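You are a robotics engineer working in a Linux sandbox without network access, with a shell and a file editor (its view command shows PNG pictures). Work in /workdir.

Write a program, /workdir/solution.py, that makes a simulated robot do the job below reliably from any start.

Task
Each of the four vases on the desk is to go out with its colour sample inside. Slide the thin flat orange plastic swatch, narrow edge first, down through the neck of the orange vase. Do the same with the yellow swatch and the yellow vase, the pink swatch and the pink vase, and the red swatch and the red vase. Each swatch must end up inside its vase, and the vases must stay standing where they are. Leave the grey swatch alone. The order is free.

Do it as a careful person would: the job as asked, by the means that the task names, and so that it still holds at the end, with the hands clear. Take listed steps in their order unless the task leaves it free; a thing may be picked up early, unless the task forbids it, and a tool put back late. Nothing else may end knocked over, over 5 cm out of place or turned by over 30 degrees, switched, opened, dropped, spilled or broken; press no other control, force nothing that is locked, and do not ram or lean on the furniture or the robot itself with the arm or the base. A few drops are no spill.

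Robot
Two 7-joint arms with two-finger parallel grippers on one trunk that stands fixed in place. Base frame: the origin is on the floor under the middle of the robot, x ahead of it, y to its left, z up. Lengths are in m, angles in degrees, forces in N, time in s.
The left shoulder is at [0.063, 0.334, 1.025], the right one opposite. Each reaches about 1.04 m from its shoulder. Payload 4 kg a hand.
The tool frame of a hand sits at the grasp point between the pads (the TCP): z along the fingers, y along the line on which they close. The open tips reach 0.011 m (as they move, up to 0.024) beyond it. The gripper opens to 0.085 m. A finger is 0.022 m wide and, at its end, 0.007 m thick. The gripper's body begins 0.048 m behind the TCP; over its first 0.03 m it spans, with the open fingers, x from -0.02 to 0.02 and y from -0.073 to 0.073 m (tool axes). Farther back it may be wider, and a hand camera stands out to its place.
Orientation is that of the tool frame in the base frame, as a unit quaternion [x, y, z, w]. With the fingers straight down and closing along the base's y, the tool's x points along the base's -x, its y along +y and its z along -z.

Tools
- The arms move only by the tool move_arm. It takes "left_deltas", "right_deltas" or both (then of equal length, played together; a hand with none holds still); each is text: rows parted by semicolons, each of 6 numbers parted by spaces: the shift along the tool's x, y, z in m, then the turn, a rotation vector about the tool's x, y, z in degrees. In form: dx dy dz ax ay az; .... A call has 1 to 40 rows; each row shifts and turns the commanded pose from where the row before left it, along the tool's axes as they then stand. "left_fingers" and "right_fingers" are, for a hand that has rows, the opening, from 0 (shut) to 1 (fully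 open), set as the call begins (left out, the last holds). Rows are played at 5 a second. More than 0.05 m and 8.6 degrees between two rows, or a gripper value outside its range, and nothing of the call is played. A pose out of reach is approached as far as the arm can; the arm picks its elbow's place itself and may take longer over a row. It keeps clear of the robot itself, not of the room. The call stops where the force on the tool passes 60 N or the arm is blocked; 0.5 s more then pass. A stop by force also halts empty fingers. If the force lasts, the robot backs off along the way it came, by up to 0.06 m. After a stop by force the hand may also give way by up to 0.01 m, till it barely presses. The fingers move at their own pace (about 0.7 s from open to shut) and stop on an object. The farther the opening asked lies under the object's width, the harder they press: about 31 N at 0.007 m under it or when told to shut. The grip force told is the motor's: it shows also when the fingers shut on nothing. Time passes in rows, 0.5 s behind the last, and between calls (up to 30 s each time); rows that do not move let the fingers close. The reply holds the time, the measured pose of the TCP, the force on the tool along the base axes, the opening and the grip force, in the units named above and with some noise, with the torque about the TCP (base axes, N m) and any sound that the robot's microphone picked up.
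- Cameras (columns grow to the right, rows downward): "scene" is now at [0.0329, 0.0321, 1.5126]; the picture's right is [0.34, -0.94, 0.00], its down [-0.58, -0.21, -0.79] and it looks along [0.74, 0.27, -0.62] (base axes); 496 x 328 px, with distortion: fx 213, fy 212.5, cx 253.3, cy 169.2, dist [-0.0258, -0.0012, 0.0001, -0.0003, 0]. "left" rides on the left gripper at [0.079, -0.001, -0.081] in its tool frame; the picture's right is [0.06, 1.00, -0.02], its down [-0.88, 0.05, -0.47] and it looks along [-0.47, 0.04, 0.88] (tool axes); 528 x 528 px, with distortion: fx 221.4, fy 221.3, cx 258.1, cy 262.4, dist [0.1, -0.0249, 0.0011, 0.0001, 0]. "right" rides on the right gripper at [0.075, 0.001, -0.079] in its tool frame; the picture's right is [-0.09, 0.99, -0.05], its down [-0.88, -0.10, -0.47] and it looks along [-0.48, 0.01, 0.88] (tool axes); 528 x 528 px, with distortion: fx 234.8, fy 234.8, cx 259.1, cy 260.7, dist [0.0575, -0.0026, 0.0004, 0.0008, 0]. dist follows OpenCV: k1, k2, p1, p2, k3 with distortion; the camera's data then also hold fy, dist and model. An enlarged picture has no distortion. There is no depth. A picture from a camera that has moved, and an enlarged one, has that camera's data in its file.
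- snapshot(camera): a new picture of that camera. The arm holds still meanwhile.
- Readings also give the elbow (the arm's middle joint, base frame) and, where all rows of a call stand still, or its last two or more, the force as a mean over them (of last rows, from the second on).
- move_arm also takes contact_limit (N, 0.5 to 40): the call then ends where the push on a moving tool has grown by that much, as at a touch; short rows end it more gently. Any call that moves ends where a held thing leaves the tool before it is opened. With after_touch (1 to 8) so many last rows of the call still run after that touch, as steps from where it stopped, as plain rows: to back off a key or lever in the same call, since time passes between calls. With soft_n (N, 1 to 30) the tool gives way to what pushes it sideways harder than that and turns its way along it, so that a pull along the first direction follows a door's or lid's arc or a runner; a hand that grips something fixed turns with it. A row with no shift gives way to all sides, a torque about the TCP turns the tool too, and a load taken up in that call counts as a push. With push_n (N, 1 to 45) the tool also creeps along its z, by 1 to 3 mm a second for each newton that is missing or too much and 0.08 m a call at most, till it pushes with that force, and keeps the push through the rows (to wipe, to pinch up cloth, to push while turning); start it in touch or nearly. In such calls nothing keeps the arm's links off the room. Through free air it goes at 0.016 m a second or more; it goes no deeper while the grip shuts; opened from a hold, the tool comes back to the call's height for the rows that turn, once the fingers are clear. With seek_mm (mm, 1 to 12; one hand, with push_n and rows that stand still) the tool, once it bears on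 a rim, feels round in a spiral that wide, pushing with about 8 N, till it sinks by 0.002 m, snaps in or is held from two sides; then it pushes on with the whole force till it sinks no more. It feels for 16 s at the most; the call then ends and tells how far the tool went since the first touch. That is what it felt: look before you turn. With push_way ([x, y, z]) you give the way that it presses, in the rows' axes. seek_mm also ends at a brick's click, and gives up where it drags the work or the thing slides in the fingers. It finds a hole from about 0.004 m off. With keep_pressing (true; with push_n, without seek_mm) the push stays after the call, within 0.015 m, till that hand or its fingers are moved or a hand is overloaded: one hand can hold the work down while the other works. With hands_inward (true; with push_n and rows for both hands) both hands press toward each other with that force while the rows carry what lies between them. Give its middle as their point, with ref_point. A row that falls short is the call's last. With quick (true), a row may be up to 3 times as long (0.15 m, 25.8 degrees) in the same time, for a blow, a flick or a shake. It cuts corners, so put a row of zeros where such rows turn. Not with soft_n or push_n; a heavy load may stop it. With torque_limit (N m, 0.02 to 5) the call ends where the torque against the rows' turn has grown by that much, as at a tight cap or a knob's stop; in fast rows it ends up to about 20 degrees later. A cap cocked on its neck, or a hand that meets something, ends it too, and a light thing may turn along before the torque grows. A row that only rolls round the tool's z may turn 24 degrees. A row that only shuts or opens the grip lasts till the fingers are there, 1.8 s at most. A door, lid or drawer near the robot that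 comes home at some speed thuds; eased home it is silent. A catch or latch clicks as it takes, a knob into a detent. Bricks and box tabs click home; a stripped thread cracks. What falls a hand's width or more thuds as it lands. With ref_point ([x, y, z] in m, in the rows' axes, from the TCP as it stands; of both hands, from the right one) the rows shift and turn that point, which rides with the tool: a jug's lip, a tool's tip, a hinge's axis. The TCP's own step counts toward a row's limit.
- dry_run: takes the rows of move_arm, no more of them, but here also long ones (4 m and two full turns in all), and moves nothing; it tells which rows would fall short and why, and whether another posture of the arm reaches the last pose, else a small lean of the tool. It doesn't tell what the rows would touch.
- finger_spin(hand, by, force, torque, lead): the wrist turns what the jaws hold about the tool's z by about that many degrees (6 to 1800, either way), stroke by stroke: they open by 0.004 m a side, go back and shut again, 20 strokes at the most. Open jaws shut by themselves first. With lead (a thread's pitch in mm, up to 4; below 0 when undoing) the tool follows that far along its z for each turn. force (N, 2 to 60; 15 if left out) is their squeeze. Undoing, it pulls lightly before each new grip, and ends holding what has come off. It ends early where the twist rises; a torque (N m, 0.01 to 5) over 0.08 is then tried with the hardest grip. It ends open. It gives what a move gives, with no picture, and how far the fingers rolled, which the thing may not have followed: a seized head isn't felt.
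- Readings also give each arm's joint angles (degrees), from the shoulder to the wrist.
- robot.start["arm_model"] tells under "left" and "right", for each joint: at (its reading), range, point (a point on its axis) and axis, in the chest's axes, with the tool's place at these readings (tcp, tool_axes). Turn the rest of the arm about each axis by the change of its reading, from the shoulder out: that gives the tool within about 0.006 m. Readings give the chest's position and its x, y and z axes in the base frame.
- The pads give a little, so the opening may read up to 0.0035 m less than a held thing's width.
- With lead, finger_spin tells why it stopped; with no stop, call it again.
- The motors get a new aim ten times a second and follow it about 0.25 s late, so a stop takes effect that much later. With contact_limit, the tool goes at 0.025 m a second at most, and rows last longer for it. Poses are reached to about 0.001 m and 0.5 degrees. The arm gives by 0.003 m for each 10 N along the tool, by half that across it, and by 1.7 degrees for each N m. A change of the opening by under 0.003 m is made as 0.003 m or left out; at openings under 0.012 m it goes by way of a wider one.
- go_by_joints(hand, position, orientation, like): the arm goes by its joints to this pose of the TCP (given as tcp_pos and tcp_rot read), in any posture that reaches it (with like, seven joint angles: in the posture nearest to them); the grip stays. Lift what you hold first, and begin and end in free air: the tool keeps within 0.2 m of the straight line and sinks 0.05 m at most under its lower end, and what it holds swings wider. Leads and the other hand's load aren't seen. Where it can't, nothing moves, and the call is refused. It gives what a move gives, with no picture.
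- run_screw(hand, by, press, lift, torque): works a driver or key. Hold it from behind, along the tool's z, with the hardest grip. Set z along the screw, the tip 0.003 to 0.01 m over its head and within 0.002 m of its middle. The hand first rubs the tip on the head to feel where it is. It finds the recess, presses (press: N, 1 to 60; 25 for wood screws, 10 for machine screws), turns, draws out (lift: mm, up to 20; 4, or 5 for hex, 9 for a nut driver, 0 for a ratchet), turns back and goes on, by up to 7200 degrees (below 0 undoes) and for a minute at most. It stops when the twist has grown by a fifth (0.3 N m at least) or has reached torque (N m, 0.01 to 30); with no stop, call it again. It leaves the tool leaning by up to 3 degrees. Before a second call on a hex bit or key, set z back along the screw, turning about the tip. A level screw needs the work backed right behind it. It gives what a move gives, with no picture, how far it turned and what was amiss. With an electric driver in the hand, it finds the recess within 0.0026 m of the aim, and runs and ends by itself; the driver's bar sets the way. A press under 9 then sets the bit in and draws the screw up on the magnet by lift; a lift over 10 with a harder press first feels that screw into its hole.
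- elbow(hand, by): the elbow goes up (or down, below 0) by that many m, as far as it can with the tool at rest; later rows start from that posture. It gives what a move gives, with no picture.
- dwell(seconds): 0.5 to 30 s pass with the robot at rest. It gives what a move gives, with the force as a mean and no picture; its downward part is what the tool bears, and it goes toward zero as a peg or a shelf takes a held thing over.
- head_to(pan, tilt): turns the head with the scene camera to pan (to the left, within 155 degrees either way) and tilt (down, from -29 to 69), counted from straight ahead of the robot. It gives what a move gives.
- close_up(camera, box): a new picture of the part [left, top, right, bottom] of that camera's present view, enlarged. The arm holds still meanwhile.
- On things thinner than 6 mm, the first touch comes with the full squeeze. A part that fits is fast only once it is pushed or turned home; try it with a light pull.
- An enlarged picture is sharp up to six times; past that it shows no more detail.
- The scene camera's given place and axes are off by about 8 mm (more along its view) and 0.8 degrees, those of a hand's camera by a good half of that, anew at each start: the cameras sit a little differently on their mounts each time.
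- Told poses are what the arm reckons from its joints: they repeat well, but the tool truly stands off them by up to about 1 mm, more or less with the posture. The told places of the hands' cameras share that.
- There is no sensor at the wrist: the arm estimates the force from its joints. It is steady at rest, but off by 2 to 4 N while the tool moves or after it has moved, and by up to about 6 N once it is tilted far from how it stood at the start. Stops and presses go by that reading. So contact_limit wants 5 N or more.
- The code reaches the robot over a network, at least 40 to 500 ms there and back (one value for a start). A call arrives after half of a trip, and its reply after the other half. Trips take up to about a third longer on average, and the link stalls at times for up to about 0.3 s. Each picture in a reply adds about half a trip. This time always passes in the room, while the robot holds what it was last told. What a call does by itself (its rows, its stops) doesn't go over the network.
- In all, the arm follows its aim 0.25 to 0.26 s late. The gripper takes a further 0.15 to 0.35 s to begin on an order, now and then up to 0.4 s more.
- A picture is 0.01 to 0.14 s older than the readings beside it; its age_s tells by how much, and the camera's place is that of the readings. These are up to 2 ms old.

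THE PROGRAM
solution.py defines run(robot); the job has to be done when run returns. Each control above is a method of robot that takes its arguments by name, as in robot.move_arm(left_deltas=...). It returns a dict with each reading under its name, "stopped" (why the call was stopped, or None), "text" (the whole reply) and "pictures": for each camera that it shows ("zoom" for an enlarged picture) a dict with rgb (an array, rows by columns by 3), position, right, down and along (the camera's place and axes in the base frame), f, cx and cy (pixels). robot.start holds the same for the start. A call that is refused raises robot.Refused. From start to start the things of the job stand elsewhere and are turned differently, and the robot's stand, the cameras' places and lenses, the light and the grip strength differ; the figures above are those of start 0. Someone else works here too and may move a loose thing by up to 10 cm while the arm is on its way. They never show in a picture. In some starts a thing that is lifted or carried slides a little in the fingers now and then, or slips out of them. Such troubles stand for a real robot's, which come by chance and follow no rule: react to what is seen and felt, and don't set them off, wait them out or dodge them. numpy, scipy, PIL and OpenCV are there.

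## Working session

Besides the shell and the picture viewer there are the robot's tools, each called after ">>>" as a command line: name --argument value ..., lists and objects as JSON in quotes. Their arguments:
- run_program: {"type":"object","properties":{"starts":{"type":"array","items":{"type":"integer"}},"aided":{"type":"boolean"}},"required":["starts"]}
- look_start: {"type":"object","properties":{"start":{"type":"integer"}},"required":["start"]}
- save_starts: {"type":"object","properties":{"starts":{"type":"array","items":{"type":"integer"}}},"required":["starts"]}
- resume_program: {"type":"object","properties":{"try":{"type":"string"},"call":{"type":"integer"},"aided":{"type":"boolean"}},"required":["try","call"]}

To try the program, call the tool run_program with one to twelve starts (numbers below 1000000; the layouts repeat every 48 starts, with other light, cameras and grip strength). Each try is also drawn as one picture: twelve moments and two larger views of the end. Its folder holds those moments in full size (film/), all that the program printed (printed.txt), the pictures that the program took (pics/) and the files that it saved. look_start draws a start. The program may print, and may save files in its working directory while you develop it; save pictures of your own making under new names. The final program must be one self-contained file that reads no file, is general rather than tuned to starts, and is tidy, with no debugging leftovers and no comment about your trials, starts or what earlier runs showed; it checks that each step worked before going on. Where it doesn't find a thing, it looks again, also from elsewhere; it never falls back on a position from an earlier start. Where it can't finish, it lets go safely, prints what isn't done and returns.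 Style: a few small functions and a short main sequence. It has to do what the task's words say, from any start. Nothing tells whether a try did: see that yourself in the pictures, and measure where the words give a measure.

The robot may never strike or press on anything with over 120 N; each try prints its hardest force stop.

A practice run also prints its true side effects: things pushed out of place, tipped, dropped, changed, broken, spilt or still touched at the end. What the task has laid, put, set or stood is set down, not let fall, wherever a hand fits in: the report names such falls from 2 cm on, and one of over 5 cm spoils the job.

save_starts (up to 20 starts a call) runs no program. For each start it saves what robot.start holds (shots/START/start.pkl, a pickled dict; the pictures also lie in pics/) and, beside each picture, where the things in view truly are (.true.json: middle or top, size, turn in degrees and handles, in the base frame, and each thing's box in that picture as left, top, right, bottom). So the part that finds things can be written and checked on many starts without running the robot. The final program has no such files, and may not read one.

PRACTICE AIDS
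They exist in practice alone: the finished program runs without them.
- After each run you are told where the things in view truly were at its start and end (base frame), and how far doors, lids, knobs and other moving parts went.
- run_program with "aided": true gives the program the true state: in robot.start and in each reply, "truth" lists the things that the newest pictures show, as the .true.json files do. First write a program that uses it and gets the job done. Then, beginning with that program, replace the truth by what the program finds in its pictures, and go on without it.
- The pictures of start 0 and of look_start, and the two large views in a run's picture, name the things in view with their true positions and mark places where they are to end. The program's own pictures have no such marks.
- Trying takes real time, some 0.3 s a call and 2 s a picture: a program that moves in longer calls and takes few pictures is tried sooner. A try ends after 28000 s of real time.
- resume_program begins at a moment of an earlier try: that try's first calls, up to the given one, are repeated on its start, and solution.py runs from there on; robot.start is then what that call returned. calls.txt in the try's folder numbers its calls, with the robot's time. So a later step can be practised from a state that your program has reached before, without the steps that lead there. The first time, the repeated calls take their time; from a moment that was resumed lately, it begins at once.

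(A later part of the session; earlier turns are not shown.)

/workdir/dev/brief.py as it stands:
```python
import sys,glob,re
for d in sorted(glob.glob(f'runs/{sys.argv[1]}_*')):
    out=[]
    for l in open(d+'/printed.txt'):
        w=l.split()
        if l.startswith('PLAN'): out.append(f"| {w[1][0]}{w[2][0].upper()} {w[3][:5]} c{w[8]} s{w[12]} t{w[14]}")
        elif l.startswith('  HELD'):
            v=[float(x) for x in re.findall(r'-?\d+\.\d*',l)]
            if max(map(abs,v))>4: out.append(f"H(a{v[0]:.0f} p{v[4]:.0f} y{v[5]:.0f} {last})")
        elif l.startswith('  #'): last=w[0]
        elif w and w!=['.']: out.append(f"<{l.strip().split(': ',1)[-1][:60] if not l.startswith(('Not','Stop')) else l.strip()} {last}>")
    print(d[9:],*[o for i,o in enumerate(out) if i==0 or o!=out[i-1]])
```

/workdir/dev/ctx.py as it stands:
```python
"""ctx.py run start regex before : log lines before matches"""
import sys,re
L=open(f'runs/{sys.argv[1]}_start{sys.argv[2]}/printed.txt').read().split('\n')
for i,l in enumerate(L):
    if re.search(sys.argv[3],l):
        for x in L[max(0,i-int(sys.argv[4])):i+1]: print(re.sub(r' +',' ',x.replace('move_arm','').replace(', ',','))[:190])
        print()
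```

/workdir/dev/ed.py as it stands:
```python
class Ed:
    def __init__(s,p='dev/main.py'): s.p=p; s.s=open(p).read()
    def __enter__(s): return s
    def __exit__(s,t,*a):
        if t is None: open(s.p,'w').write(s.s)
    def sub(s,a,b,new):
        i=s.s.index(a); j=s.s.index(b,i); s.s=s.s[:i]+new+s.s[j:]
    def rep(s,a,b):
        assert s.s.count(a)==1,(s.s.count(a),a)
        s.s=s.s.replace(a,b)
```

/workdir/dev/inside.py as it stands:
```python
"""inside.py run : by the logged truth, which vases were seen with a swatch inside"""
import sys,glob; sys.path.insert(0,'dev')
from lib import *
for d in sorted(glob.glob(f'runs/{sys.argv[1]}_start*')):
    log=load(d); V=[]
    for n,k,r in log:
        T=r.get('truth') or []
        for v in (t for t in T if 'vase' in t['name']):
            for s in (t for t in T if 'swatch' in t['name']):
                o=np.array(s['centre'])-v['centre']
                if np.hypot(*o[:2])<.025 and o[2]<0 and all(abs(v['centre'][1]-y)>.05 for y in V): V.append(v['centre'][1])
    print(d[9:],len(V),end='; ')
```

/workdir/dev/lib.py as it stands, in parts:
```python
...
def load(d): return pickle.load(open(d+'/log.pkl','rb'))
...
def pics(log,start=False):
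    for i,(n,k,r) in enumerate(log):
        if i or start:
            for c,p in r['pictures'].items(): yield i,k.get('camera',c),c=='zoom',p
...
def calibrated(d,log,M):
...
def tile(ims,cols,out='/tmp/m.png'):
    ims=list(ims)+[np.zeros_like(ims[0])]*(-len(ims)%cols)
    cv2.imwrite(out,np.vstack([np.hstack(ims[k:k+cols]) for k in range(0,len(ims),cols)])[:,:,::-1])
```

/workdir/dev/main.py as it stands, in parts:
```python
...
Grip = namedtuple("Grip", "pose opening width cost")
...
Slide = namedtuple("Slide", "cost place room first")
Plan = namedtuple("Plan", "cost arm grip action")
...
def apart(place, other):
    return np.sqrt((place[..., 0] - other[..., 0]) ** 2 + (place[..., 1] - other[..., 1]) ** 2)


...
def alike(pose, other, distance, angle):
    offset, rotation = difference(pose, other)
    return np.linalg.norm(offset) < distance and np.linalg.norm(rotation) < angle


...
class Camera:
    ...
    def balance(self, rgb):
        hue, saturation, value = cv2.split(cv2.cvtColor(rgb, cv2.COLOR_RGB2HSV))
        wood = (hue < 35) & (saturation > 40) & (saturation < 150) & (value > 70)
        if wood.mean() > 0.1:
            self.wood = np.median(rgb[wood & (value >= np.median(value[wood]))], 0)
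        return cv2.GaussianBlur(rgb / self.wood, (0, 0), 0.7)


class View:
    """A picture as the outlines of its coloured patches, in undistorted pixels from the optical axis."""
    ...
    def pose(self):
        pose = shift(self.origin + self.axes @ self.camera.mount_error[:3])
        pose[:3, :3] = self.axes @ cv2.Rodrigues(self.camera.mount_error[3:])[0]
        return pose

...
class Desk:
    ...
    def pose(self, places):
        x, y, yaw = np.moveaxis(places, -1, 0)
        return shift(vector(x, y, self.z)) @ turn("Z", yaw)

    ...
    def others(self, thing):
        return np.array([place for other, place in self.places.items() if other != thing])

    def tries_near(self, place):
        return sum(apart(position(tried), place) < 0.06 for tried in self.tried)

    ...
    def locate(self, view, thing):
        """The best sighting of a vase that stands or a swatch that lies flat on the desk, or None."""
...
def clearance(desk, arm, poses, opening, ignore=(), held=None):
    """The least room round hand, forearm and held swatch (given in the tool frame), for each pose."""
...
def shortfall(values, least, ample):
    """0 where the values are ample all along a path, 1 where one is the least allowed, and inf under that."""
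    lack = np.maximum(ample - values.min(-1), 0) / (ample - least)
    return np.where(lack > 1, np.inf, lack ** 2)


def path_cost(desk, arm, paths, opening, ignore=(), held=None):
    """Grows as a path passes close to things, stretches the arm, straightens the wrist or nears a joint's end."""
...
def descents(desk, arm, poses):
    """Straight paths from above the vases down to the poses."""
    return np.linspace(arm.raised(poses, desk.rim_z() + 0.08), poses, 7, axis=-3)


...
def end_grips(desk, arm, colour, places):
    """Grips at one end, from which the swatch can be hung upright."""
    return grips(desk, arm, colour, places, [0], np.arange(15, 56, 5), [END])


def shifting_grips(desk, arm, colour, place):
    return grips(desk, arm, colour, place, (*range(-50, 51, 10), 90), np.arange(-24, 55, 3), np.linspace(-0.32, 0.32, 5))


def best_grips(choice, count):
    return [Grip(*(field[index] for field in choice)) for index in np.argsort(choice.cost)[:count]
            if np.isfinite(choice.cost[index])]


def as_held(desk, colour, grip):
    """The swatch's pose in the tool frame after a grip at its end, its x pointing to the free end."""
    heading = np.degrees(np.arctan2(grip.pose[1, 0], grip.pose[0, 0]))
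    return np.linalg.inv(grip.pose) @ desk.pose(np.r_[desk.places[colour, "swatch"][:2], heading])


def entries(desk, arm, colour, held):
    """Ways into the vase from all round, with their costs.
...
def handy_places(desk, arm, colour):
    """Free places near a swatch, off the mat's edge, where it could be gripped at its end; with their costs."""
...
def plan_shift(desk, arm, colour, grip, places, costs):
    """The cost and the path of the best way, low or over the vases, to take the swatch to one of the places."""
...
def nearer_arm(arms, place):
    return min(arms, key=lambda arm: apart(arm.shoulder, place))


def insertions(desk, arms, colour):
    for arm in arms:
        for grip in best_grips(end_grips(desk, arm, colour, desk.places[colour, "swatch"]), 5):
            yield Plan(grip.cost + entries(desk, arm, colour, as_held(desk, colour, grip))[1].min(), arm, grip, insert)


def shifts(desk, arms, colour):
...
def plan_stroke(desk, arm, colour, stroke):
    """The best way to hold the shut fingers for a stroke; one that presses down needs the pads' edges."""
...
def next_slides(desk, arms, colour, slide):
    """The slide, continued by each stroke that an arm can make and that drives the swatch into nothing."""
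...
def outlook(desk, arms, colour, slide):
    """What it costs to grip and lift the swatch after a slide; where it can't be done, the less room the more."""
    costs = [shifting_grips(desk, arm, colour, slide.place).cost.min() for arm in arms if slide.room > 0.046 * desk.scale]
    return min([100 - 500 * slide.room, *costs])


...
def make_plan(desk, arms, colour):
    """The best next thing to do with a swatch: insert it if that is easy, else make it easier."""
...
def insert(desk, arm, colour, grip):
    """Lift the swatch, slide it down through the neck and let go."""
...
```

```bash
cd /workdir && export OMP_NUM_THREADS=1 && (python dev/mock.py qmsp "[9]" "[18]" > /tmp/a.txt & python dev/mock.py qsp "[18]" "[5]" > /tmp/b.txt; wait; python dev/mock.py qsp "[20]" "[18]" > /tmp/c.txt); for f in a b c; do grep ^red /tmp/$f.txt | head -9 | sed 's/  */ /g; s/array//g; s/slide_swatch left//' | cut -c1-200; echo; done; python - <<'E'
import pickle,numpy as np
for k in (18,5):
    d=pickle.load(open('/workdir/dev/desks.pkl','rb'))[k]; print(d['mat'].round(3).tolist(),round(d['z'],3),round(d['scale'],3),{a:b.round(3).tolist() for a,b in d['places'].items() if a[0] in('red','pink')})
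E
```

```text
red [ 0.863 0.293 79.302] [0.784 0.253]  c21.6 g2.9 head-45 tilt-40 roll-90 (([ 0.056, -0.011, 0. ]), 0) at [0.006 0.036 0.023] | shift 46.4 grip 37.1
red [ 0.911 0.284 79.297] [0.784 0.253]  c10.4 g1.9 head-45 tilt-45 roll-90 (([ 0.039, -0.007, 0. ]), 0) at [0.007 0.037 0.022] | shift 25.0 grip 2.7
red [ 0.941 0.279 79.308] [0.784 0.253]  c9.3 g1.1 head-30 tilt40 roll-45 (([ 0.025, -0.005, 0. ]), 0) at [0.005 0.032 0.027] | shift 16.3 grip 0.7
red [ 0.957 0.276 79.313] [0.784 0.253]  c11.1 g2.4 head-30 tilt50 roll0 (([ 0.056, -0.011, 0. ]), 0) at [0.004 0.038 0.024] | shift 19.3 grip 0.2
red [ 1.005 0.267 79.306] [0.784 0.253]  c2.8 g2.1 head0 tilt45 roll0 (([0.011, 0.056, 0. ]), 0) at [-0.046 0.009 0.025] | shift inf grip 1.4
red [ 1.014 0.314 79.294] [0.784 0.253]  c-10.7 g4.1 head0 tilt50 roll0 (([ 0.039, -0.007, 0. ]), 0) at [-0.002 0.038 0.024] | shift 21.1 grip 2.3

red [ 0.883 0.278 12.594] [0.788 0.271]  c29.0 g3.9 head-30 tilt30 roll0 (([-0.013, 0.059, 0. ]), 0.003) at [0.023 0.009 0.03 ] | shift inf grip inf
red [ 0.883 0.278 12.594] [0.788 0.271]  c40.5 g7.4 head-45 tilt40 roll-45 (([-0.012, 0.056, 0. ]), 0) at [ 0.022 -0.022 0.027] | shift inf grip inf
red [ 0.874 0.295 72.682] [0.788 0.271]  c32.2 g9.7 head-45 tilt-50 roll-90 (([ 0.054, -0.017, 0. ]), 0) at [0.007 0.041 0.021] | shift inf grip inf
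red [ 0.92 0.281 72.665] [0.788 0.271]  c23.2 g3.3 head-45 tilt40 roll-45 (([ 0.024, -0.007, 0. ]), 0) at [0.005 0.032 0.027] | shift 40.5 grip 9.4
red [ 0.935 0.276 72.666] [0.788 0.271]  c22.3 g2.9 head30 tilt40 roll0 (([0.007, 0.024, 0. ]), 0) at [-0.053 0.005 0.026] | shift 28.0 grip 6.1
red [ 0.94 0.292 72.664] [0.788 0.271]  c21.3 g2.3 head-45 tilt50 roll-45 (([ 0.024, -0.007, 0. ]), 0) at [0.007 0.036 0.025] | shift 24.2 grip 2.8
red [ 0.956 0.287 72.662] [0.788 0.271]  c19.9 g2.5 head30 tilt45 roll45 (([0.007, 0.024, 0. ]), 0) at [-0.056 0.003 0.026] | shift 25.3 grip 2.1
red [ 0.96 0.302 72.664] [0.788 0.271]  c15.5 g1.1 head-30 tilt45 roll0 (([ 0.024, -0.007, 0. ]), 0) at [0.002 0.038 0.025] | shift 22.1 grip 0.6
red [ 0.976 0.297 72.671] [0.788 0.271]  c9.4 g4.8 head-15 tilt45 roll0 (([ 0.054, -0.017, 0. ]), 0) at [-0. 0.038 0.025] | shift 28.7 grip 0.4

red [ 0.906 0.265 104.958] [0.808 0.248]  c30.1 g3.5 head-45 tilt-45 roll-90 (([0.039, 0.01 , 0. ]), 0) at [0.031 0.033 0.022] | shift inf grip inf
red [ 0.92 0.262 62.751] [0.808 0.248]  c27.3 g9.8 head-45 tilt-50 roll-90 (([ 0.051, -0.026, 0. ]), 0) at [0.004 0.04 0.021] | shift inf grip 23.9
red [ 0.963 0.24 62.75 ] [0.808 0.248]  c15.5 g7.0 head30 tilt50 roll0 (([0.018, 0.036, 0. ]), 0) at [-0.054 0.006 0.024] | shift 22.7 grip 6.5
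red [ 0.977 0.268 62.745] [0.808 0.248]  c10.6 g1.5 head-30 tilt50 roll-45 (([ 0.022, -0.011, 0. ]), 0) at [0.003 0.037 0.025] | shift 48.8 grip 0.5
red [ 0.991 0.26 62.747] [0.808 0.248]  c16.0 g2.0 head-30 tilt50 roll0 (([ 0.022, -0.011, 0. ]), 0) at [0.001 0.039 0.024] | shift inf grip 0.9
red [ 1.006 0.253 62.743] [0.808 0.248]  c19.0 g9.9 head-15 tilt50 roll-45 (([ 0.036, -0.018, 0. ]), 0) at [0.001 0.038 0.025] | shift inf grip 2.5
red [ 1.033 0.239 62.735] [0.808 0.248]  c19.6 g15.7 head0 tilt50 roll90 (([0.011, 0.022, 0. ]), 0) at [-0.051 0.012 0.021] | shift inf grip inf
red [ 1.041 0.253 62.733] [0.808 0.248]  c30.4 g9.0 head0 tilt50 roll0 (([-0.014, -0.027, 0. ]), 0.003) at [-0.027 0.017 0.027] | shift inf grip inf
red [ 1.041 0.253 62.733] [0.808 0.248]  c72.4 g12.0 head0 tilt50 roll0 (([-0.014, -0.027, 0. ]), 0.003) at [-0.027 0.017 0.027] | shift inf grip inf

[[0.8119999766349792, -0.1720000058412552], [1.1399999856948853, -0.20399999618530273], [1.194000005722046, 0.3619999885559082], [0.8659999966621399, 0.39399999380111694]] 0.692 0.876 {('pink', 'vase'): [0.751, 0.106, 57.013], ('red', 'vase'): [0.783, 0.266, 36.96], ('pink', 'swatch'): [0.901, 0.183, 145.155], ('red', 'swatch'): [0.899, 0.278, 175.65]}
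[[0.8029999732971191, -0.19499999284744263], [1.1349999904632568, -0.2240000069141388], [1.1859999895095825, 0.3540000021457672], [0.8539999723434448, 0.382999986410141]] 0.711 0.976 {('pink', 'vase'): [0.749, 0.091, -5.818], ('red', 'vase'): [0.775, 0.285, 111.063], ('pink', 'swatch'): [0.899, 0.21, 3.196], ('red', 'swatch'): [0.883, 0.265, 163.312]}
```

```bash
cd /workdir && export OMP_NUM_THREADS=1 && PYTHONPATH=dev python - <<'E'
from ed import Ed
with Ed() as e:
    e.rep("import itertools\n","import copy\nimport itertools\n")
    e.sub("def best_grips(","def as_held(",'''def best_grips(choice, count, budget=np.inf):
    return [Grip(*(field[index] for field in choice)) for index in np.argsort(choice.cost)[:count] if choice.cost[index] < budget]


''')
    e.sub("def shifts(","def plan_stroke(",'''def shifts(desk, arms, colour, budget=np.inf):
    nearer, handy = nearer_arm(arms, desk.places[colour, "vase"]), None
    for arm in arms:
        for grip in best_grips(shifting_grips(desk, arm, colour, desk.places[colour, "swatch"]), 12, budget - 4):
            handy = handy or handy_places(desk, nearer, colour)
            cost = 3 + grip.cost + plan_shift(desk, arm, colour, grip, *handy)[0] / 3
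            yield Plan(cost, arm, grip, partial(shift_swatch, handy_for=nearer))
            if cost < grip.cost + 4:
                break


''')
    e.sub("def outlook(","def make_plan(",'''def outlook(desk, arms, colour, slide, budget):
    """What it costs to take up the swatch after a slide; where it can't be done, the less room the more."""
    after = copy.copy(desk)
    after.places = {**desk.places, (colour, "swatch"): slide.place}
    plans = [*insertions(after, arms, colour), *shifts(after, arms, colour, budget)]
    return min([max(100 - 500 * slide.room, 55), *(plan.cost for plan in plans)])


def slides(desk, arms, colour):
    """The first strokes of slides that take a swatch to where it is easier to grip."""
    place = desk.places[colour, "swatch"]
    frontier, visited, best = [Slide(2 + 2 * desk.tries_near(place), place, 0, None)], [], np.inf
    while frontier and len(visited) < 16:
        slide = frontier.pop()
        if slide.cost + 8 < best and not any(alike(desk.pose(slide.place), pose, 0.012, 15) for pose in visited):
            visited.append(desk.pose(slide.place))
            for longer in sorted(next_slides(desk, arms, colour, slide), key=lambda slide: slide.cost):
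                plan = longer.first._replace(cost=longer.cost + outlook(desk, arms, colour, longer, best - longer.cost))
                best = min(best, plan.cost)
                frontier.append(longer)
                yield plan
            frontier.sort(key=lambda slide: 500 * min(slide.room, 0.09) - slide.cost)


''')
E
(python dev/mock.py qmsp "[9]" "[18]" > /tmp/a.txt & python dev/mock.py sp "[18]" "[5]" > /tmp/b.txt; wait; python dev/mock.py sp "[20]" "[18]" > /tmp/c.txt); for f in a b c; do grep "^red\|cpu" /tmp/$f.txt | head -9 | sed 's/  */ /g; s/array//g; s/slide_swatch left//' | cut -c1-200; echo; done
```

```text
red [ 0.863 0.293 79.302] [0.784 0.253]  c25.1 g1.2 head-45 tilt-35 roll-90 (([-0.039, 0.007, 0. ]), 0) at [ 0.025 -0.02 0.024] | shift 46.4 grip 37.1
red [ 0.849 0.289 121.51 ] [0.784 0.253] insert left c17.6 g17.6 head-58 tilt45 roll0 at [0.03 0. 0.025] | shift 18.8 grip 14.8

red [ 0.883 0.278 12.594] [0.788 0.271]  c31.0 g3.9 head-30 tilt30 roll0 (([-0.013, 0.059, 0. ]), 0.003) at [0.023 0.009 0.03 ] | shift inf grip inf
red [ 0.883 0.278 12.594] [0.788 0.271]  c46.5 g7.4 head-45 tilt40 roll-45 (([-0.012, 0.056, 0. ]), 0) at [ 0.022 -0.022 0.027] | shift inf grip inf
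red [ 0.874 0.295 72.682] [0.788 0.271]  c37.1 g9.7 head-45 tilt-50 roll-90 (([ 0.054, -0.017, 0. ]), 0) at [0.007 0.041 0.021] | shift inf grip inf
red [ 0.92 0.281 72.665] [0.788 0.271]  c23.7 g2.0 head-30 tilt40 roll-45 (([ 0.038, -0.012, 0. ]), 0) at [0.027 0.034 0.027] | shift 40.5 grip 9.4
red [ 0.931 0.27 34.773] [0.788 0.271] shift_swatch left c8.8 g4.9 head35 tilt39 roll0 at [-0.01 0. 0.025] | shift 8.8 grip 4.9
red [ 0.961 0.18 -0. ] [0.788 0.271] insert left c0.3 g0.3 head-0 tilt35 roll0 at [-0.028 0. 0.026] | shift 3.2 grip 0.1
18 5 4 t 502 cpu 89 room 4 p10 p0 rT rE rE rE o0 y0 y0 r0 r0 | [] 

red [ 0.906 0.265 104.958] [0.808 0.248]  c33.8 g4.5 head-15 tilt25 roll0 (([-0.015, 0.058, 0. ]), 0.003) at [ 0.022 -0.006 0.03 ] | shift inf grip inf
red [ 0.906 0.265 104.958] [0.808 0.248]  c37.0 g3.8 head-45 tilt-50 roll-90 (([0.055, 0.015, 0. ]), 0) at [0.032 0.034 0.021] | shift inf grip inf
red [ 0.925 0.266 38.566] [0.808 0.248]  c20.5 g3.9 head-45 tilt50 roll-45 (([ 0.036, -0.045, 0. ]), 0) at [0.002 0.038 0.025] | shift inf grip inf
red [ 0.955 0.228 38.569] [0.808 0.248] shift_swatch left c8.6 g4.8 head29 tilt48 roll0 at [-0.004 0.002 0.024] | shift 8.6 grip 4.6
red [0.985 0.138 0. ] [0.808 0.248] insert left c0.6 g0.6 head0 tilt45 roll0 at [-0.03 0. 0.025] | shift 3.7 grip 0.5
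20 18 4 t 471 cpu 59 room 6 p20 p0 rT rE rE r10 o0 yT y0 r0 | [] 
```

```bash
cd /workdir && export OMP_NUM_THREADS=1 && PYTHONPATH=dev python - <<'E'
from ed import Ed
with Ed() as e:
    e.sub("def insertions(","def shifts(",'''def insertions(desk, arms, colour):
    swatch = (colour, "swatch")
    for arm in arms:
        for grip in best_grips(end_grips(desk, arm, colour, desk.places[swatch]), 5):
            held = as_held(desk, colour, grip)
            if clearance(desk, arm, descents(desk, arm, grip.pose), grip.width, desk.all("swatch"), held).min() > -0.003:
                yield Plan(grip.cost + entries(desk, arm, colour, held)[1].min(), arm, grip, insert)


''')
    e.rep("    def others(self, thing):","    def all(self, kind):\n        return [thing for thing in self.places if thing[1] == kind]\n\n    def others(self, thing):")
    e.rep('''    swatches = [thing for thing in desk.places if thing[1] == "swatch"]
    return min((option for paths, extra in ((low, 0), (high, 5))
                for option in zip(costs + extra + path_cost(desk, arm, paths[:, 1:], grip.width, swatches, held), paths)),
               key=lambda option: option[0])
''','''    options = [zip(costs + extra + path_cost(desk, arm, paths[:, 1:], grip.width, desk.all("swatch"), held), paths)
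               for paths, extra in ((low, 0), (high, 5))]
    return min(itertools.chain(*options), key=lambda option: option[0])
''')
    e.rep('''sum(12 * shortfall(apart(track, place), 0, 0.07) for thing, place in desk.places.items() if thing[1] == "vase")''','''sum(12 * shortfall(apart(track, desk.places[vase]), 0, 0.07) for vase in desk.all("vase"))''')
    e.rep('''for vase in (other for other in self.places if kind == "swatch" and other[1] == "vase"):''','''for vase in self.all("vase") if kind == "swatch" else ():''')
E
cp dev/main.py dev/main_v2g.py; cat dev/main.py dev/rec.py > solution.py
(timeout 3500 sh -c 'python dev/mock.py qms "range(9,15)"; python dev/near.py "range(0,60)" /tmp/m.png' > /tmp/a.txt 2>&1 &  timeout 3500 sh -c 'python dev/mock.py qs "range(15,21)"; python dev/near.py "range(60,120)" /tmp/m2.png' > /tmp/b.txt 2>&1; wait); cut -c1-200 /tmp/a.txt /tmp/b.txt
```

```text
Still running in the background as job /tmp/bash_jobs.1000/70839bb5652a (pid 8555).
```

>>> run_program --starts '[50,52,54,56,57,59,63,64,66,67]' --aided true

```text
start 50: the program ran to its end; ended at 415 s after 220 calls; force stops 0; side effects: none; picture: runs/019_start50/film.png
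truly, at the start (base frame, m): colour swatch middle [0.812, -0.203, 0.713], turned 157.0 degrees; printed vase middle [0.709, -0.353, 0.77], turned 10.0 degrees; colour swatch middle [0.811, -0.448, 0.713], turned -172.0 degrees; printed vase middle [0.59, -0.089, 0.77], turned -178.0 degrees; colour swatch middle [0.879, 0.215, 0.716], turned -99.0 degrees; printed vase middle [0.725, 0.125, 0.77], turned 4.0 degrees; printed vase middle [0.731, 0.276, 0.77], turned -170.0 degrees
truly, at the end (base frame, m): colour swatch middle [0.711, -0.354, 0.746], turned -45.0 degrees; printed vase middle [0.709, -0.353, 0.77], turned 10.0 degrees; printed vase middle [0.59, -0.089, 0.77], turned -178.0 degrees; colour swatch middle [0.724, 0.114, 0.746], turned 64.0 degrees; printed vase middle [0.726, 0.125, 0.77], turned 4.0 degrees; colour swatch middle [0.732, 0.278, 0.746], turned 30.0 degrees; printed vase middle [0.731, 0.276, 0.77], turned -170.0 degrees
truly, parts that move: upper file drawer slides from 0 (shut) to 320 (open) mm: 0 at the start, 0 to 0 on the way, 0 at the end
                                                                                                                                                                                                                                                                                                                                                                                                                                                                                                                                                                                                                                                                                                                                                                                                                                                                                                                                                                                                                                                                                                                                                                                                                                                                                                                                           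                                                                                                                                                                                                                                                                                                                                                                                                                                                                                                                                                                                                                                                                                                                                                                                                                                                                                                                                                                                                                                                                                                                                                                                                                                                       .

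start 52: the program ran to its end; ended at 392 s after 213 calls; force stops 0; side effects: none; picture: runs/019_start52/film.png
truly, at the start (base frame, m): colour swatch middle [0.835, -0.215, 0.695], turned 5.0 degrees; printed vase middle [0.734, -0.308, 0.754], turned -82.0 degrees; colour swatch middle [0.828, -0.392, 0.695], turned 62.0 degrees; printed vase middle [0.615, -0.099, 0.754], turned -149.0 degrees; colour swatch middle [0.886, 0.252, 0.698], turned 86.0 degrees; printed vase middle [0.734, 0.158, 0.754], turned 14.0 degrees; colour swatch middle [0.855, 0.33, 0.698], turned -177.0 degrees; printed vase middle [0.747, 0.329, 0.754], turned 82.0 degrees
truly, at the end (base frame, m): colour swatch middle [0.744, -0.303, 0.729], turned -106.0 degrees; printed vase middle [0.735, -0.308, 0.754], turned -82.0 degrees; printed vase middle [0.615, -0.099, 0.754], turned -149.0 degrees; colour swatch middle [0.736, 0.158, 0.729], turned -3.0 degrees; printed vase middle [0.734, 0.158, 0.754], turned 14.0 degrees; colour swatch middle [0.755, 0.336, 0.729], turned 32.0 degrees; printed vase middle [0.747, 0.33, 0.754], turned 82.0 degrees
truly, parts that move: upper file drawer slides from 0 (shut) to 314 (open) mm: 0 at the start, 0 to 0 on the way, 0 at the end
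                                                                                                                                                                                                                                                                                                                                                                                                                                                                                                                                                                                                                                                                                                                                                                                                                                                                                                                                                                                                                                                                                                                                                                                                                                                                                                                                                                                                                                                                                                                                                                                                                                                                                                                                                                                                                                                                                                                                                                                                                                                                                                                                                                                                                                                                                                                                                                                                                                                                                                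                                                                                                  .

start 54: the program ran to its end; ended at 451 s after 232 calls; force stops 0; side effects: none; picture: runs/019_start54/film.png
truly, at the start (base frame, m): colour swatch middle [0.775, -0.186, 0.8], turned -140.0 degrees; printed vase middle [0.669, -0.318, 0.869], turned 70.0 degrees; colour swatch middle [0.774, -0.355, 0.8], turned 17.0 degrees; printed vase middle [0.568, -0.108, 0.869], turned -170.0 degrees; colour swatch middle [0.83, 0.289, 0.803], turned -28.0 degrees; printed vase middle [0.556, 0.177, 0.869], turned -151.0 degrees; colour swatch middle [0.815, 0.388, 0.803], turned -101.0 degrees; printed vase middle [0.685, 0.353, 0.869], turned 93.0 degrees
truly, at the end (base frame, m): colour swatch middle [0.67, -0.319, 0.84], turned 45.0 degrees; printed vase middle [0.669, -0.318, 0.869], turned 70.0 degrees; printed vase middle [0.568, -0.108, 0.869], turned -170.0 degrees; printed vase middle [0.555, 0.179, 0.869], turned -151.0 degrees; colour swatch middle [0.676, 0.353, 0.84], turned 5.0 degrees; printed vase middle [0.684, 0.353, 0.869], turned 93.0 degrees
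                                                                                                                                                                                                                                                                                                                                                                                                                                                                                                                                                                                                                                                                                                                                                                                                                                                                                                                                                                                                                                                                                                                                                                                                                                                                                                                                                                                                                                                                                                                                                                                                                                                                                                                                                                                                                                                                                                                                                                                                                                                                                                                                                                                                                                                                                                                                                                                                                                                                                                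                                                                                                  .

start 56: the program ran to its end; ended at 409 s after 202 calls; force stops 0; side effects: none; picture: runs/019_start56/film.png
truly, at the start (base frame, m): colour swatch middle [0.857, -0.309, 0.777], turned 11.0 degrees; printed vase middle [0.681, -0.403, 0.837], turned 143.0 degrees; colour swatch middle [0.813, -0.406, 0.777], turned -101.0 degrees; printed vase middle [0.64, -0.163, 0.837], turned -87.0 degrees; colour swatch middle [0.844, 0.167, 0.779], turned 40.0 degrees; printed vase middle [0.638, 0.148, 0.837], turned -26.0 degrees; printed vase middle [0.733, 0.319, 0.837], turned -15.0 degrees
truly, at the end (base frame, m): colour swatch middle [0.68, -0.408, 0.812], turned -130.0 degrees; printed vase middle [0.682, -0.404, 0.837], turned 143.0 degrees; colour swatch middle [0.64, -0.152, 0.811], turned -86.0 degrees; printed vase middle [0.641, -0.163, 0.837], turned -87.0 degrees; printed vase middle [0.639, 0.148, 0.837], turned -26.0 degrees; colour swatch middle [0.732, 0.321, 0.812], turned 135.0 degrees; printed vase middle [0.733, 0.319, 0.837], turned -15.0 degrees
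truly, parts that move: top white drawer slides from 0 (shut) to 370 (open) mm: 72.3 at the start, 72.3 to 72.3 on the way, 72.3 at the end
                                                                                                                                                                                                                                                                                                                                                                                                                                                                                                                                                                                                                                                                                                                                                                                                                                                                                                                                                                                                                                                                                                                                                                                                                                                                                                                                                                                                                                                                                                                                                                                                                                                                                                                                                                                                                                                                                                                                                                                                                                                                                                                                                                                                                                                                                                                                                    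                                                                                                                                                                                                                                              .

start 57: the program ran to its end; ended at 419 s after 235 calls; force stops 0; side effects: none; picture: runs/019_start57/film.png
truly, at the start (base frame, m): colour swatch middle [0.913, -0.183, 0.8], turned -40.0 degrees; printed vase middle [0.733, -0.24, 0.865], turned -142.0 degrees; colour swatch middle [0.866, -0.305, 0.8], turned 168.0 degrees; printed vase middle [0.754, -0.06, 0.865], turned 162.0 degrees; colour swatch middle [0.881, 0.33, 0.803], turned 95.0 degrees; printed vase middle [0.622, 0.23, 0.865], turned -2.0 degrees; printed vase middle [0.682, 0.453, 0.865], turned -125.0 degrees
truly, at the end (base frame, m): printed vase middle [0.732, -0.24, 0.865], turned -142.0 degrees; printed vase middle [0.754, -0.06, 0.865], turned 162.0 degrees; printed vase middle [0.622, 0.23, 0.865], turned -2.0 degrees; colour swatch middle [0.684, 0.449, 0.828], turned 123.0 degrees; printed vase middle [0.682, 0.453, 0.865], turned -125.0 degrees
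                                                                                                                                                                                                                                                                                                                                                                                                                                                                                                                                                                                                                                                                                                                                                                                                                                                                                                                                                                                                                                                                                                                                                                                                                                                                                                                                                                                                                                                                                                                                                                                                                                                                                                                                                                                                                                                                                                                                                                                                                                                                                                                                                                                                                                                                                                                                                                                                                                                                                                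                                                                                                  .

start 59: the program ran to its end; ended at 369 s after 198 calls; force stops 0; side effects: none; picture: runs/019_start59/film.png
truly, at the start (base frame, m): colour swatch middle [0.77, -0.24, 0.697], turned -152.0 degrees; printed vase middle [0.649, -0.288, 0.754], turned 2.0 degrees; colour swatch middle [0.718, -0.378, 0.697], turned 24.0 degrees; printed vase middle [0.61, -0.101, 0.754], turned -160.0 degrees; colour swatch middle [0.835, 0.242, 0.7], turned 158.0 degrees; printed vase middle [0.688, 0.167, 0.754], turned -42.0 degrees; colour swatch middle [0.825, 0.334, 0.7], turned 147.0 degrees; printed vase middle [0.733, 0.342, 0.754], turned 112.0 degrees
truly, at the end (base frame, m): colour swatch middle [0.65, -0.284, 0.722], turned 69.0 degrees; printed vase middle [0.649, -0.288, 0.754], turned 2.0 degrees; printed vase middle [0.611, -0.101, 0.754], turned -160.0 degrees; printed vase middle [0.688, 0.167, 0.754], turned -42.0 degrees; colour swatch middle [0.741, 0.339, 0.729], turned -15.0 degrees; printed vase middle [0.733, 0.343, 0.754], turned 112.0 degrees
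truly, parts that move: upper file drawer slides from 0 (shut) to 318 (open) mm: 0 at the start, 0 to 0 on the way, 0 at the end
                                                                                                                                                                                                                                                                                                                                                                                                                                                                                                                                                                                                                                                                                                                                                                                                                                                                                                                                                                                                                                                                                                                                                                                                                                                                                                                                                                                                                                                                                                                                                                                                                                                                                                                                                                                                                                                                                                                                                                                                                                                                                                                                                                                                                                                                                                                                                               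                                                                                                                                                                                                                                   .

start 63: the program ran to its end; ended at 388 s after 198 calls; force stops 0; side effects: none; picture: runs/019_start63/film.png
truly, at the start (base frame, m): colour swatch middle [0.91, -0.308, 0.772], turned 160.0 degrees; printed vase middle [0.785, -0.421, 0.833], turned 163.0 degrees; colour swatch middle [0.898, -0.428, 0.772], turned -6.0 degrees; printed vase middle [0.731, -0.189, 0.833], turned -31.0 degrees; colour swatch middle [0.827, 0.239, 0.775], turned 35.0 degrees; printed vase middle [0.66, 0.078, 0.833], turned 102.0 degrees; colour swatch middle [0.811, 0.364, 0.775], turned 123.0 degrees; printed vase middle [0.668, 0.328, 0.833], turned 179.0 degrees
truly, at the end (base frame, m): printed vase middle [0.784, -0.421, 0.833], turned 163.0 degrees; printed vase middle [0.731, -0.189, 0.833], turned -32.0 degrees; printed vase middle [0.66, 0.078, 0.833], turned 102.0 degrees; colour swatch middle [0.665, 0.33, 0.808], turned 135.0 degrees; printed vase middle [0.668, 0.328, 0.833], turned 179.0 degrees
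truly, parts that move: top white drawer slides from 0 (shut) to 370 (open) mm: 38 at the start, 38 to 38 on the way, 38 at the end; filament printer door turns from 0 (shut) to 100 (open) degrees: 0 at the start, 0 to 0 on the way, 0 at the end
                                                                                                                                                                                                                                                                                                                                                                                                                                                                                                                                                                                                                                                                                                                                                                                                                                                                                                                                                                                                                                                                                                                                                                                                                                                                                                                                                                                                                                                                                                                                                                                                                                                                                                                                                                                                                                                                                                                                                                                                                                                                                                                                                                                                                                          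                                                                                                                                                                                                                                                                                                                                                        .

start 64: the program ran to its end; ended at 356 s after 160 calls; force stops 0; side effects: none; picture: runs/019_start64/film.png
truly, at the start (base frame, m): colour swatch middle [0.851, -0.238, 0.788], turned 8.0 degrees; printed vase middle [0.766, -0.427, 0.851], turned -158.0 degrees; colour swatch middle [0.874, -0.343, 0.788], turned 122.0 degrees; printed vase middle [0.636, -0.104, 0.851], turned 89.0 degrees; colour swatch middle [0.865, 0.302, 0.791], turned -168.0 degrees; printed vase middle [0.663, 0.187, 0.851], turned 59.0 degrees; colour swatch middle [0.849, 0.4, 0.791], turned 48.0 degrees; printed vase middle [0.708, 0.385, 0.851], turned -71.0 degrees
truly, at the end (base frame, m): printed vase middle [0.767, -0.428, 0.851], turned -157.0 degrees; printed vase middle [0.637, -0.104, 0.851], turned 89.0 degrees; printed vase middle [0.663, 0.187, 0.851], turned 59.0 degrees; colour swatch middle [0.708, 0.381, 0.817], turned 109.0 degrees; printed vase middle [0.707, 0.384, 0.851], turned -71.0 degrees
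                                                                                                                                                                                                                                                                                                                                                                                                                                                                                                                                                                                                                                                                                                                                                                                                                                                                                                                                                                                                                                                                                                                                                                                                                                                                                                                                                                                                                                                                                                                                                                                                                                                                                                                                                                                                                                                                                                                                                                                                                                                                                                                                                                                                                                                                                                                                                                                                                                                                                                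                                                                                                  .

start 66: the program ran to its end; ended at 514 s after 245 calls; force stops 0; side effects: none; picture: runs/019_start66/film.png
truly, at the start (base frame, m): colour swatch middle [0.837, -0.253, 0.692], turned 7.0 degrees; printed vase middle [0.749, -0.342, 0.747], turned 173.0 degrees; colour swatch middle [0.837, -0.374, 0.692], turned 14.0 degrees; printed vase middle [0.761, -0.131, 0.747], turned -134.0 degrees; colour swatch middle [0.9, 0.183, 0.695], turned -35.0 degrees; printed vase middle [0.751, 0.106, 0.747], turned -95.0 degrees; colour swatch middle [0.897, 0.277, 0.695], turned -5.0 degrees; printed vase middle [0.783, 0.267, 0.747], turned -115.0 degrees
truly, at the end (base frame, m): printed vase middle [0.749, -0.342, 0.747], turned 173.0 degrees; printed vase middle [0.761, -0.13, 0.747], turned -134.0 degrees; colour swatch middle [0.749, 0.103, 0.716], turned 62.0 degrees; printed vase middle [0.75, 0.106, 0.747], turned -96.0 degrees; colour swatch middle [0.779, 0.268, 0.716], turned -2.0 degrees; printed vase middle [0.783, 0.267, 0.747], turned -115.0 degrees
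truly, parts that move: upper file drawer slides from 0 (shut) to 315 (open) mm: 0 at the start, 0 to 0 on the way, 0 at the end
                                                                                                                                                                                                                                                                                                                                                                                                                                                                                                                                                                                                                                                                                                                                                                                                                                                                                                                                                                                                                                                                                                                                                                                                                                                                                                                                                                                                                                                                                                                                                                                                                                                                                                                                                                                                                                                                                                                                                                                                                                                                                                                                                                                                                                                                                                                                                               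                                                                                                                                                                                                                                   .

start 67: the program ran to its end; ended at 572 s after 292 calls; force stops 0; side effects: none; picture: runs/019_start67/film.png
truly, at the start (base frame, m): colour swatch middle [0.749, -0.124, 0.728], turned 66.0 degrees; printed vase middle [0.716, -0.221, 0.785], turned -82.0 degrees; colour swatch middle [0.791, -0.223, 0.728], turned 77.0 degrees; printed vase middle [0.65, 0.007, 0.785], turned 55.0 degrees; colour swatch middle [0.775, 0.37, 0.73], turned 32.0 degrees; printed vase middle [0.632, 0.27, 0.785], turned -157.0 degrees; colour swatch middle [0.747, 0.471, 0.73], turned -168.0 degrees; printed vase middle [0.64, 0.402, 0.785], turned -4.0 degrees
truly, at the end (base frame, m): printed vase middle [0.715, -0.221, 0.785], turned -81.0 degrees; printed vase middle [0.65, 0.007, 0.785], turned 55.0 degrees; colour swatch middle [0.629, 0.268, 0.754], turned -112.0 degrees; printed vase middle [0.63, 0.271, 0.785], turned -158.0 degrees; printed vase middle [0.64, 0.403, 0.785], turned -5.0 degrees
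truly, parts that move: upper file drawer slides from 0 (shut) to 323 (open) mm: 0 at the start, 0 to 0 on the way, 0 at the end
                                                                                                                                                                                                                                                                                                                                                                                                                                                                                                                                                                                                                                                                                                                                                                                                                                                                                                                                                                                                                                                                                                                                                                                                                                                                                                                                                                                                                                                                                                                                                                                                                                                                                                                                                                                                                                                                                                                                                                                                                                                                                                                                                                                                                                                                                                                                                               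                                                                                                                                                                                                                                   .
```

```bash
cd /workdir && export OMP_NUM_THREADS=1 && cp dev/main.py solution.py; cut -c1-200 /tmp/a.txt /tmp/b.txt; python dev/brief.py 019 | sed 's/inser /in /g; s/ s0 / /g; s/ t[0-9-]*//g' | cut -c1-600; python dev/inside.py 019
```

```text
102 of 102
25 22 True dist 55 cpu 154 room 0 rT rT rT rE rE rE rE rT r0 r0 set() 
41 3 False dist 59 cpu 34 room 0 rT rT rE {"the swatch can't be reached where it lies"} 
44 3 False dist 68 cpu 58 room -2 pT pT pE pT pT pT pT pT {"the swatch can't be reached where it lies"} 
[ 2  9 30 10  5  2  1  0  0  0  1]
102 of 102
64 22 True dist 46 cpu 22 room -2 pT pT p0 set() (['<module>', 'handle', 'slide_swatch'], array([0.642, 0.398, 0.767]), array([-15., 130.,   0.]), [])
[ 0 11 29 14  3  3]
start50 | pL shift c7.3 s90 | pL in c0.6 | rL in c3.0 <the swatch slipped out #94> | rL shift c9.5 | rL in c0.8 | oR in c0.3 | yR in c0.7 H(a0 p4 y-0 #200) <All four swatches are inheir vases. #220>
start52 | pL shift c5.2 s90 | pL in c3.0 <things have moved #54> | pL in c1.9 | rL shift c8.8 | rL in c2.4 | oR in c0.8 | yR in c0.3 <All four swatches are inheir vases. #213>
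start54 | pL in c1.3 <things have moved #33> | pL in c0.3 <the swatch slipped out #52> | pL in c1.3 | rL shift c6.8 s90 | rL in c0.3 H(a1 p5 y0 #123) | oR in c0.6 | yR shift c4.3 | yR in c0.4 <All four swatches are inheir vases. #232>
start56 | pL in c0.3 | rL shift c5.7 s90 | rL in c0.3 | oR in c0.3 | yR shift c4.0 s90 | yR in c0.3 <All four swatches are inheir vases. #202>
start57 | pL shift c3.8 s90 | pL in c0.3 | rL in c0.4 <the swatch slipped out #94> | rL in c4.3 | oR shift c4.6 s20 <the swatch slipped out #148> | oR shift c4.4 s20 <the fingers missedhe swatch #165> | oR in c0.5 | yR in c2.0 <All four swatches are inheir vases. #235>
start59 | pL in c0.6 | rL shift c7.3 | rL in c0.5 | oR shift c3.7 <the fingers missedhe swatch #128> | oR in c0.3 | yR in c1.8 <All four swatches are inheir vases. #198>
start63 | pL in c0.3 | rL in c0.3 | oR in c0.3 | yR drag c13.5 s-24 | yR shift c4.3 | yR in c0.3 <All four swatches are inheir vases. #198>
start64 | pL in c0.3 | rL in c2.6 | oR in c0.3 | yR in c0.5 <All four swatches are inheir vases. #160>
start66 | pL shift c5.4 | pL in c0.4 <the swatch slipped out #61> | pL in c5.6 | rL shift c10.4 s-20 <things have moved #105> | rL in c4.2 | oR in c2.4 H(a-0 p6 y0 #157) | yR drag c8.6 s1 | yR in c1.4 <the swatch slipped out #208> | yR in c5.9 <All four swatches are inheir vases. #245>
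start67 | pL in c0.8 <the swatch slipped out #41> | pL shift c12.8 s-40 <the fingers missedhe swatch #58> | pL shift c14.5 s-40 <the fingers missedhe swatch #75> | pL shift c8.2 | rL in c4.0 | oR shift c4.7 | oR in c1.1 <the swatch slipped out #170> | oR in c4.2 | yR drag c8.7 s-2 | yR in c0.3 H(a0 p7 y-0 #237) | pL in c0.3 <All four swatches are inheir vases. #292>
start50 4; start52 4; start54 4; start56 4; start57 4; start59 4; start63 4; start64 4; start66 4; start67 4; 
```

```bash
cd /workdir && export OMP_NUM_THREADS=1 && python dev/ctx.py 019 59 "missed" 8; python dev/ctx.py 019 57 "missed" 7; python - <<'E'
import sys; sys.path.insert(0,'dev')
from lib import *
for s,rg in ((59,range(116,132)),(57,range(134,170))):
    log=load(f'runs/019_start{s}'); last=None
    for i in rg:
        t=[(x['centre'],x['yaw'],x['tilt']) for x in log[i][2].get('truth',[]) if 'swatch' in x['name'] and x['centre'][1]<-0.1]
        if t!=last: print(s,i,t)
        last=t
E
```

```text
 #121 t=238.8 r [0.787,-0.2306,0.7583] [ 4 62 0 62 -14 38 34] w 0.0433 F [-0.1,0.3,1.3] n 2 
 #122 t=240.3 r [0.7876,-0.2304,0.7337] [ 4 64 0 62 -14 35 34] w 0.0433 F [0.5,1.4,1.9] n 5 
 #123 t=241.3 r [0.7876,-0.2295,0.731] [ 4 64 0 62 -14 35 34] w 0.0433 F [0.7,1.3,1.4] n 2 
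 #124 t=244.6 r [0.7885,-0.2296,0.7204] [ 4 65 -1 62 -14 34 34] w 0.0433 F [0.6,1.6,1.0] n 22 stopped in row 13 (right hand): the force on the tool changed by as much as was asked; the comma
 #125 t=245.5 r [0.7871,-0.2309,0.722] [ 4 65 -1 63 -14 34 35] w 0.0433 F [1.5,0.8,-0.8] n 2 
 #126 t=247.1 r [0.7871,-0.2308,0.7221] [ 4 65 -1 63 -14 34 35] w 0.0183 F [1.5,1.0,-0.7] n 2 
 #127 t=248.9 r [0.788,-0.2309,0.8947] [ 4 52 1 56 -12 53 30] w 0.0183 F [0.7,0.1,0.1] n 6 
 #128 t=250.7 r [0.7881,-0.2309,0.8948] [ 4 52 1 56 -12 53 30] w 0.0853 F [0.7,0.1,0.0] n 2 
orange: the fingers missed the swatch

 #159 t=285.9 r [0.9045,-0.1803,0.8333] [ 15 72 8 28 3 52 -22] w 0.0569 F [1.4,-1.4,-2.0] n 5 
 #160 t=286.9 r [0.9065,-0.1795,0.8319] [ 15 72 9 28 3 52 -23] w 0.0569 F [1.2,-1.1,-1.5] n 2 
 #161 t=290.3 r [0.9065,-0.1799,0.8195] [ 16 73 9 28 3 50 -23] w 0.0569 F [0.6,-1.7,-0.1] n 22 stopped in row 14 (right hand): the force on the tool changed by as much as was asked; the comm
 #162 t=291.3 r [0.9066,-0.1797,0.8229] [ 15 74 8 26 3 53 -22] w 0.0569 F [0.3,-2.3,-0.7] n 2 
 #163 t=293.1 r [0.907,-0.1794,0.8286] [ 15 73 8 26 3 53 -22] w 0.0216 F [1.3,-0.7,0.8] n 2 stopped in row 2 (right hand): the held thing left the tool; the commanded pose is now the measure
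 #164 t=294.9 r [0.8619,-0.1906,1.013] [ 15 57 8 28 3 67 -19] w 0.0216 F [2.5,-2.6,-1.3] n 6 
 #165 t=296.7 r [0.8618,-0.1904,1.0119] [ 15 57 8 28 3 67 -19] w 0.0851 F [3.4,-1.4,-1.6] n 2 
orange: the fingers missed the swatch

59 116 [([0.77, -0.24, 0.697], -152.0, 0), ([0.718, -0.378, 0.697], 24.0, 0)]
59 122 [([0.836, -0.299, 0.697], -149.0, 0), ([0.718, -0.378, 0.697], 24.0, 0)]
57 134 [([0.913, -0.183, 0.8], -40.0, 0), ([0.866, -0.305, 0.8], 168.0, 0)]
57 144 [([0.915, -0.184, 0.8], -35.0, 3), ([0.866, -0.305, 0.8], 168.0, 0)]
57 146 [([0.913, -0.181, 0.8], -26.0, 0), ([0.866, -0.305, 0.8], 168.0, 0)]
57 163 [([0.911, -0.21, 0.8], -14.0, 0), ([0.866, -0.305, 0.8], 168.0, 0)]
```

```bash
cd /workdir && export OMP_NUM_THREADS=1 && cat > dev/neck.py <<'E'
import sys; sys.path.insert(0,'dev')
from lib import *
import main as M
ims=[]
for d in sorted(sum([glob.glob(f'runs/{a}_*') for a in sys.argv[1:]],[])):
    log=load(d); desk=calibrated(d,log,M); out=[]; T={}
    for i,(n,k,r) in enumerate(log):
        if k.get('contact_limit')==7:
            h='left' if 'left_deltas' in k else 'right'; p=np.array(r[h+'_tcp_pos'])
            vs=[x for j in range(i-6,i+3) for x in log[j][2].get('truth',[]) if 'vase' in x['name']]
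            c=np.array(min(vs,key=lambda x:M.apart(np.array(x['centre']),p))['centre'])
            vase=min(desk.all('vase'),key=lambda v:M.apart(desk.places[v],c)); desk.places[vase][:2]=c[:2]; s=vase[0][0]
            for j,cam in ((i+1,'scene'),(i+2,h)):
                pic=list(log[j][2]['pictures'].values())[0]
                if cam==h:
                    for jj,cc,z,q in pics(log):
                        if cc==h and j-8<jj<j: desk.cameras[h].balance(q['rgb'])
                v=M.View(desk.cameras[cam],pic); seen=desk.locate(v,vase)
                s+=f' {seen.share:.2f}/{M.apart(seen.place,c)*1e3:.0f}' if seen else ' --'
                if not seen: ims.append(cv2.resize(pic['rgb'],(250,250)))
            out.append(s)
    print(d[5:],' | '.join(out),flush=True)
if ims: tile(ims[:12],6)
E
timeout 570 python dev/neck.py 019 016
```

```text
016_start25 p 0.88/1 0.59/0 | r 0.61/1 0.64/3 | o 0.90/1 0.66/2 | y 0.86/1 0.75/2
016_start26 p 0.85/1 0.72/0 | r 0.84/1 0.55/0 | o 0.87/1 0.48/3 | y 0.40/2 --
016_start27 p 0.90/0 0.55/2 | r 0.72/1 0.77/2 | o 0.83/1 0.75/3 | y 0.87/0 0.56/6
016_start29 p 0.82/0 0.74/0 | o 0.90/1 0.73/1 | y -- 0.50/2 | r 0.38/3 --
016_start30 p -- 0.77/1 | r 0.78/3 0.58/2 | o 0.86/0 0.74/1 | y 0.86/1 0.56/2
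016_start31 p 0.83/2 0.78/4 | r 0.72/2 0.76/7 | y -- 0.70/2 | o 0.89/1 0.41/3
016_start32 p -- 0.53/1 | r 0.77/1 0.47/6 | o 0.88/1 0.43/7 | y 0.85/1 0.62/3
016_start33 p 0.59/1 0.58/1 | r 0.78/2 0.58/2 | o 0.86/2 0.89/2 | y 0.85/1 0.84/2
016_start34 p 0.66/2 0.60/1 | r 0.79/0 0.62/3 | o 0.87/1 0.87/0 | y 0.83/1 0.66/1
016_start35 p 0.76/1 0.83/3 | r -- 0.72/1 | y -- 0.52/1 | o 0.85/1 0.68/1
016_start69 r -- 0.54/2 | o 0.86/3 0.58/1 | y 0.87/3 0.70/2 | p 0.82/2 0.67/1
016_start8 p 0.68/0 0.69/2 | r 0.77/2 0.76/4 | o 0.80/1 0.94/2 | y 0.87/1 0.81/2
019_start50 p 0.44/9 0.60/3 | r -- 0.67/4 | o 0.38/5 0.95/2 | y 0.86/3 0.66/4
019_start52 p 0.67/1 0.84/1 | r -- 0.62/4 | o 0.87/2 0.61/2 | y 0.82/1 0.89/1
019_start54 p -- 0.40/2 | r 0.83/1 0.53/4 | o 0.92/1 0.37/7 | y 0.83/1 0.58/3
019_start56 p -- 0.83/1 | r 0.76/1 0.65/2 | o 0.80/1 0.95/0 | y 0.86/1 0.79/1
019_start57 p 0.82/1 0.81/0 | r 0.81/1 0.53/2 | o -- 0.90/1 | y 0.73/1 0.53/1
019_start59 p 0.50/1 0.63/2 | r 0.69/0 0.68/1 | o 0.89/1 0.78/2 | y 0.84/3 0.76/2
019_start63 p 0.79/2 0.96/3 | r 0.80/2 0.78/3 | o 0.90/1 0.83/2 | y 0.84/2 0.76/1
019_start64 p 0.87/1 0.75/1 | r 0.79/2 0.67/2 | o 0.85/3 0.91/3 | y 0.84/1 0.82/2
019_start66 p 0.61/1 0.88/1 | r -- 0.88/0 | o 0.88/1 0.64/1 | y 0.71/1 0.50/2
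019_start67 r 0.79/0 0.82/1 | o 0.87/1 0.75/2 | y 0.80/1 0.89/2 | p 0.45/0 0.87/1
```

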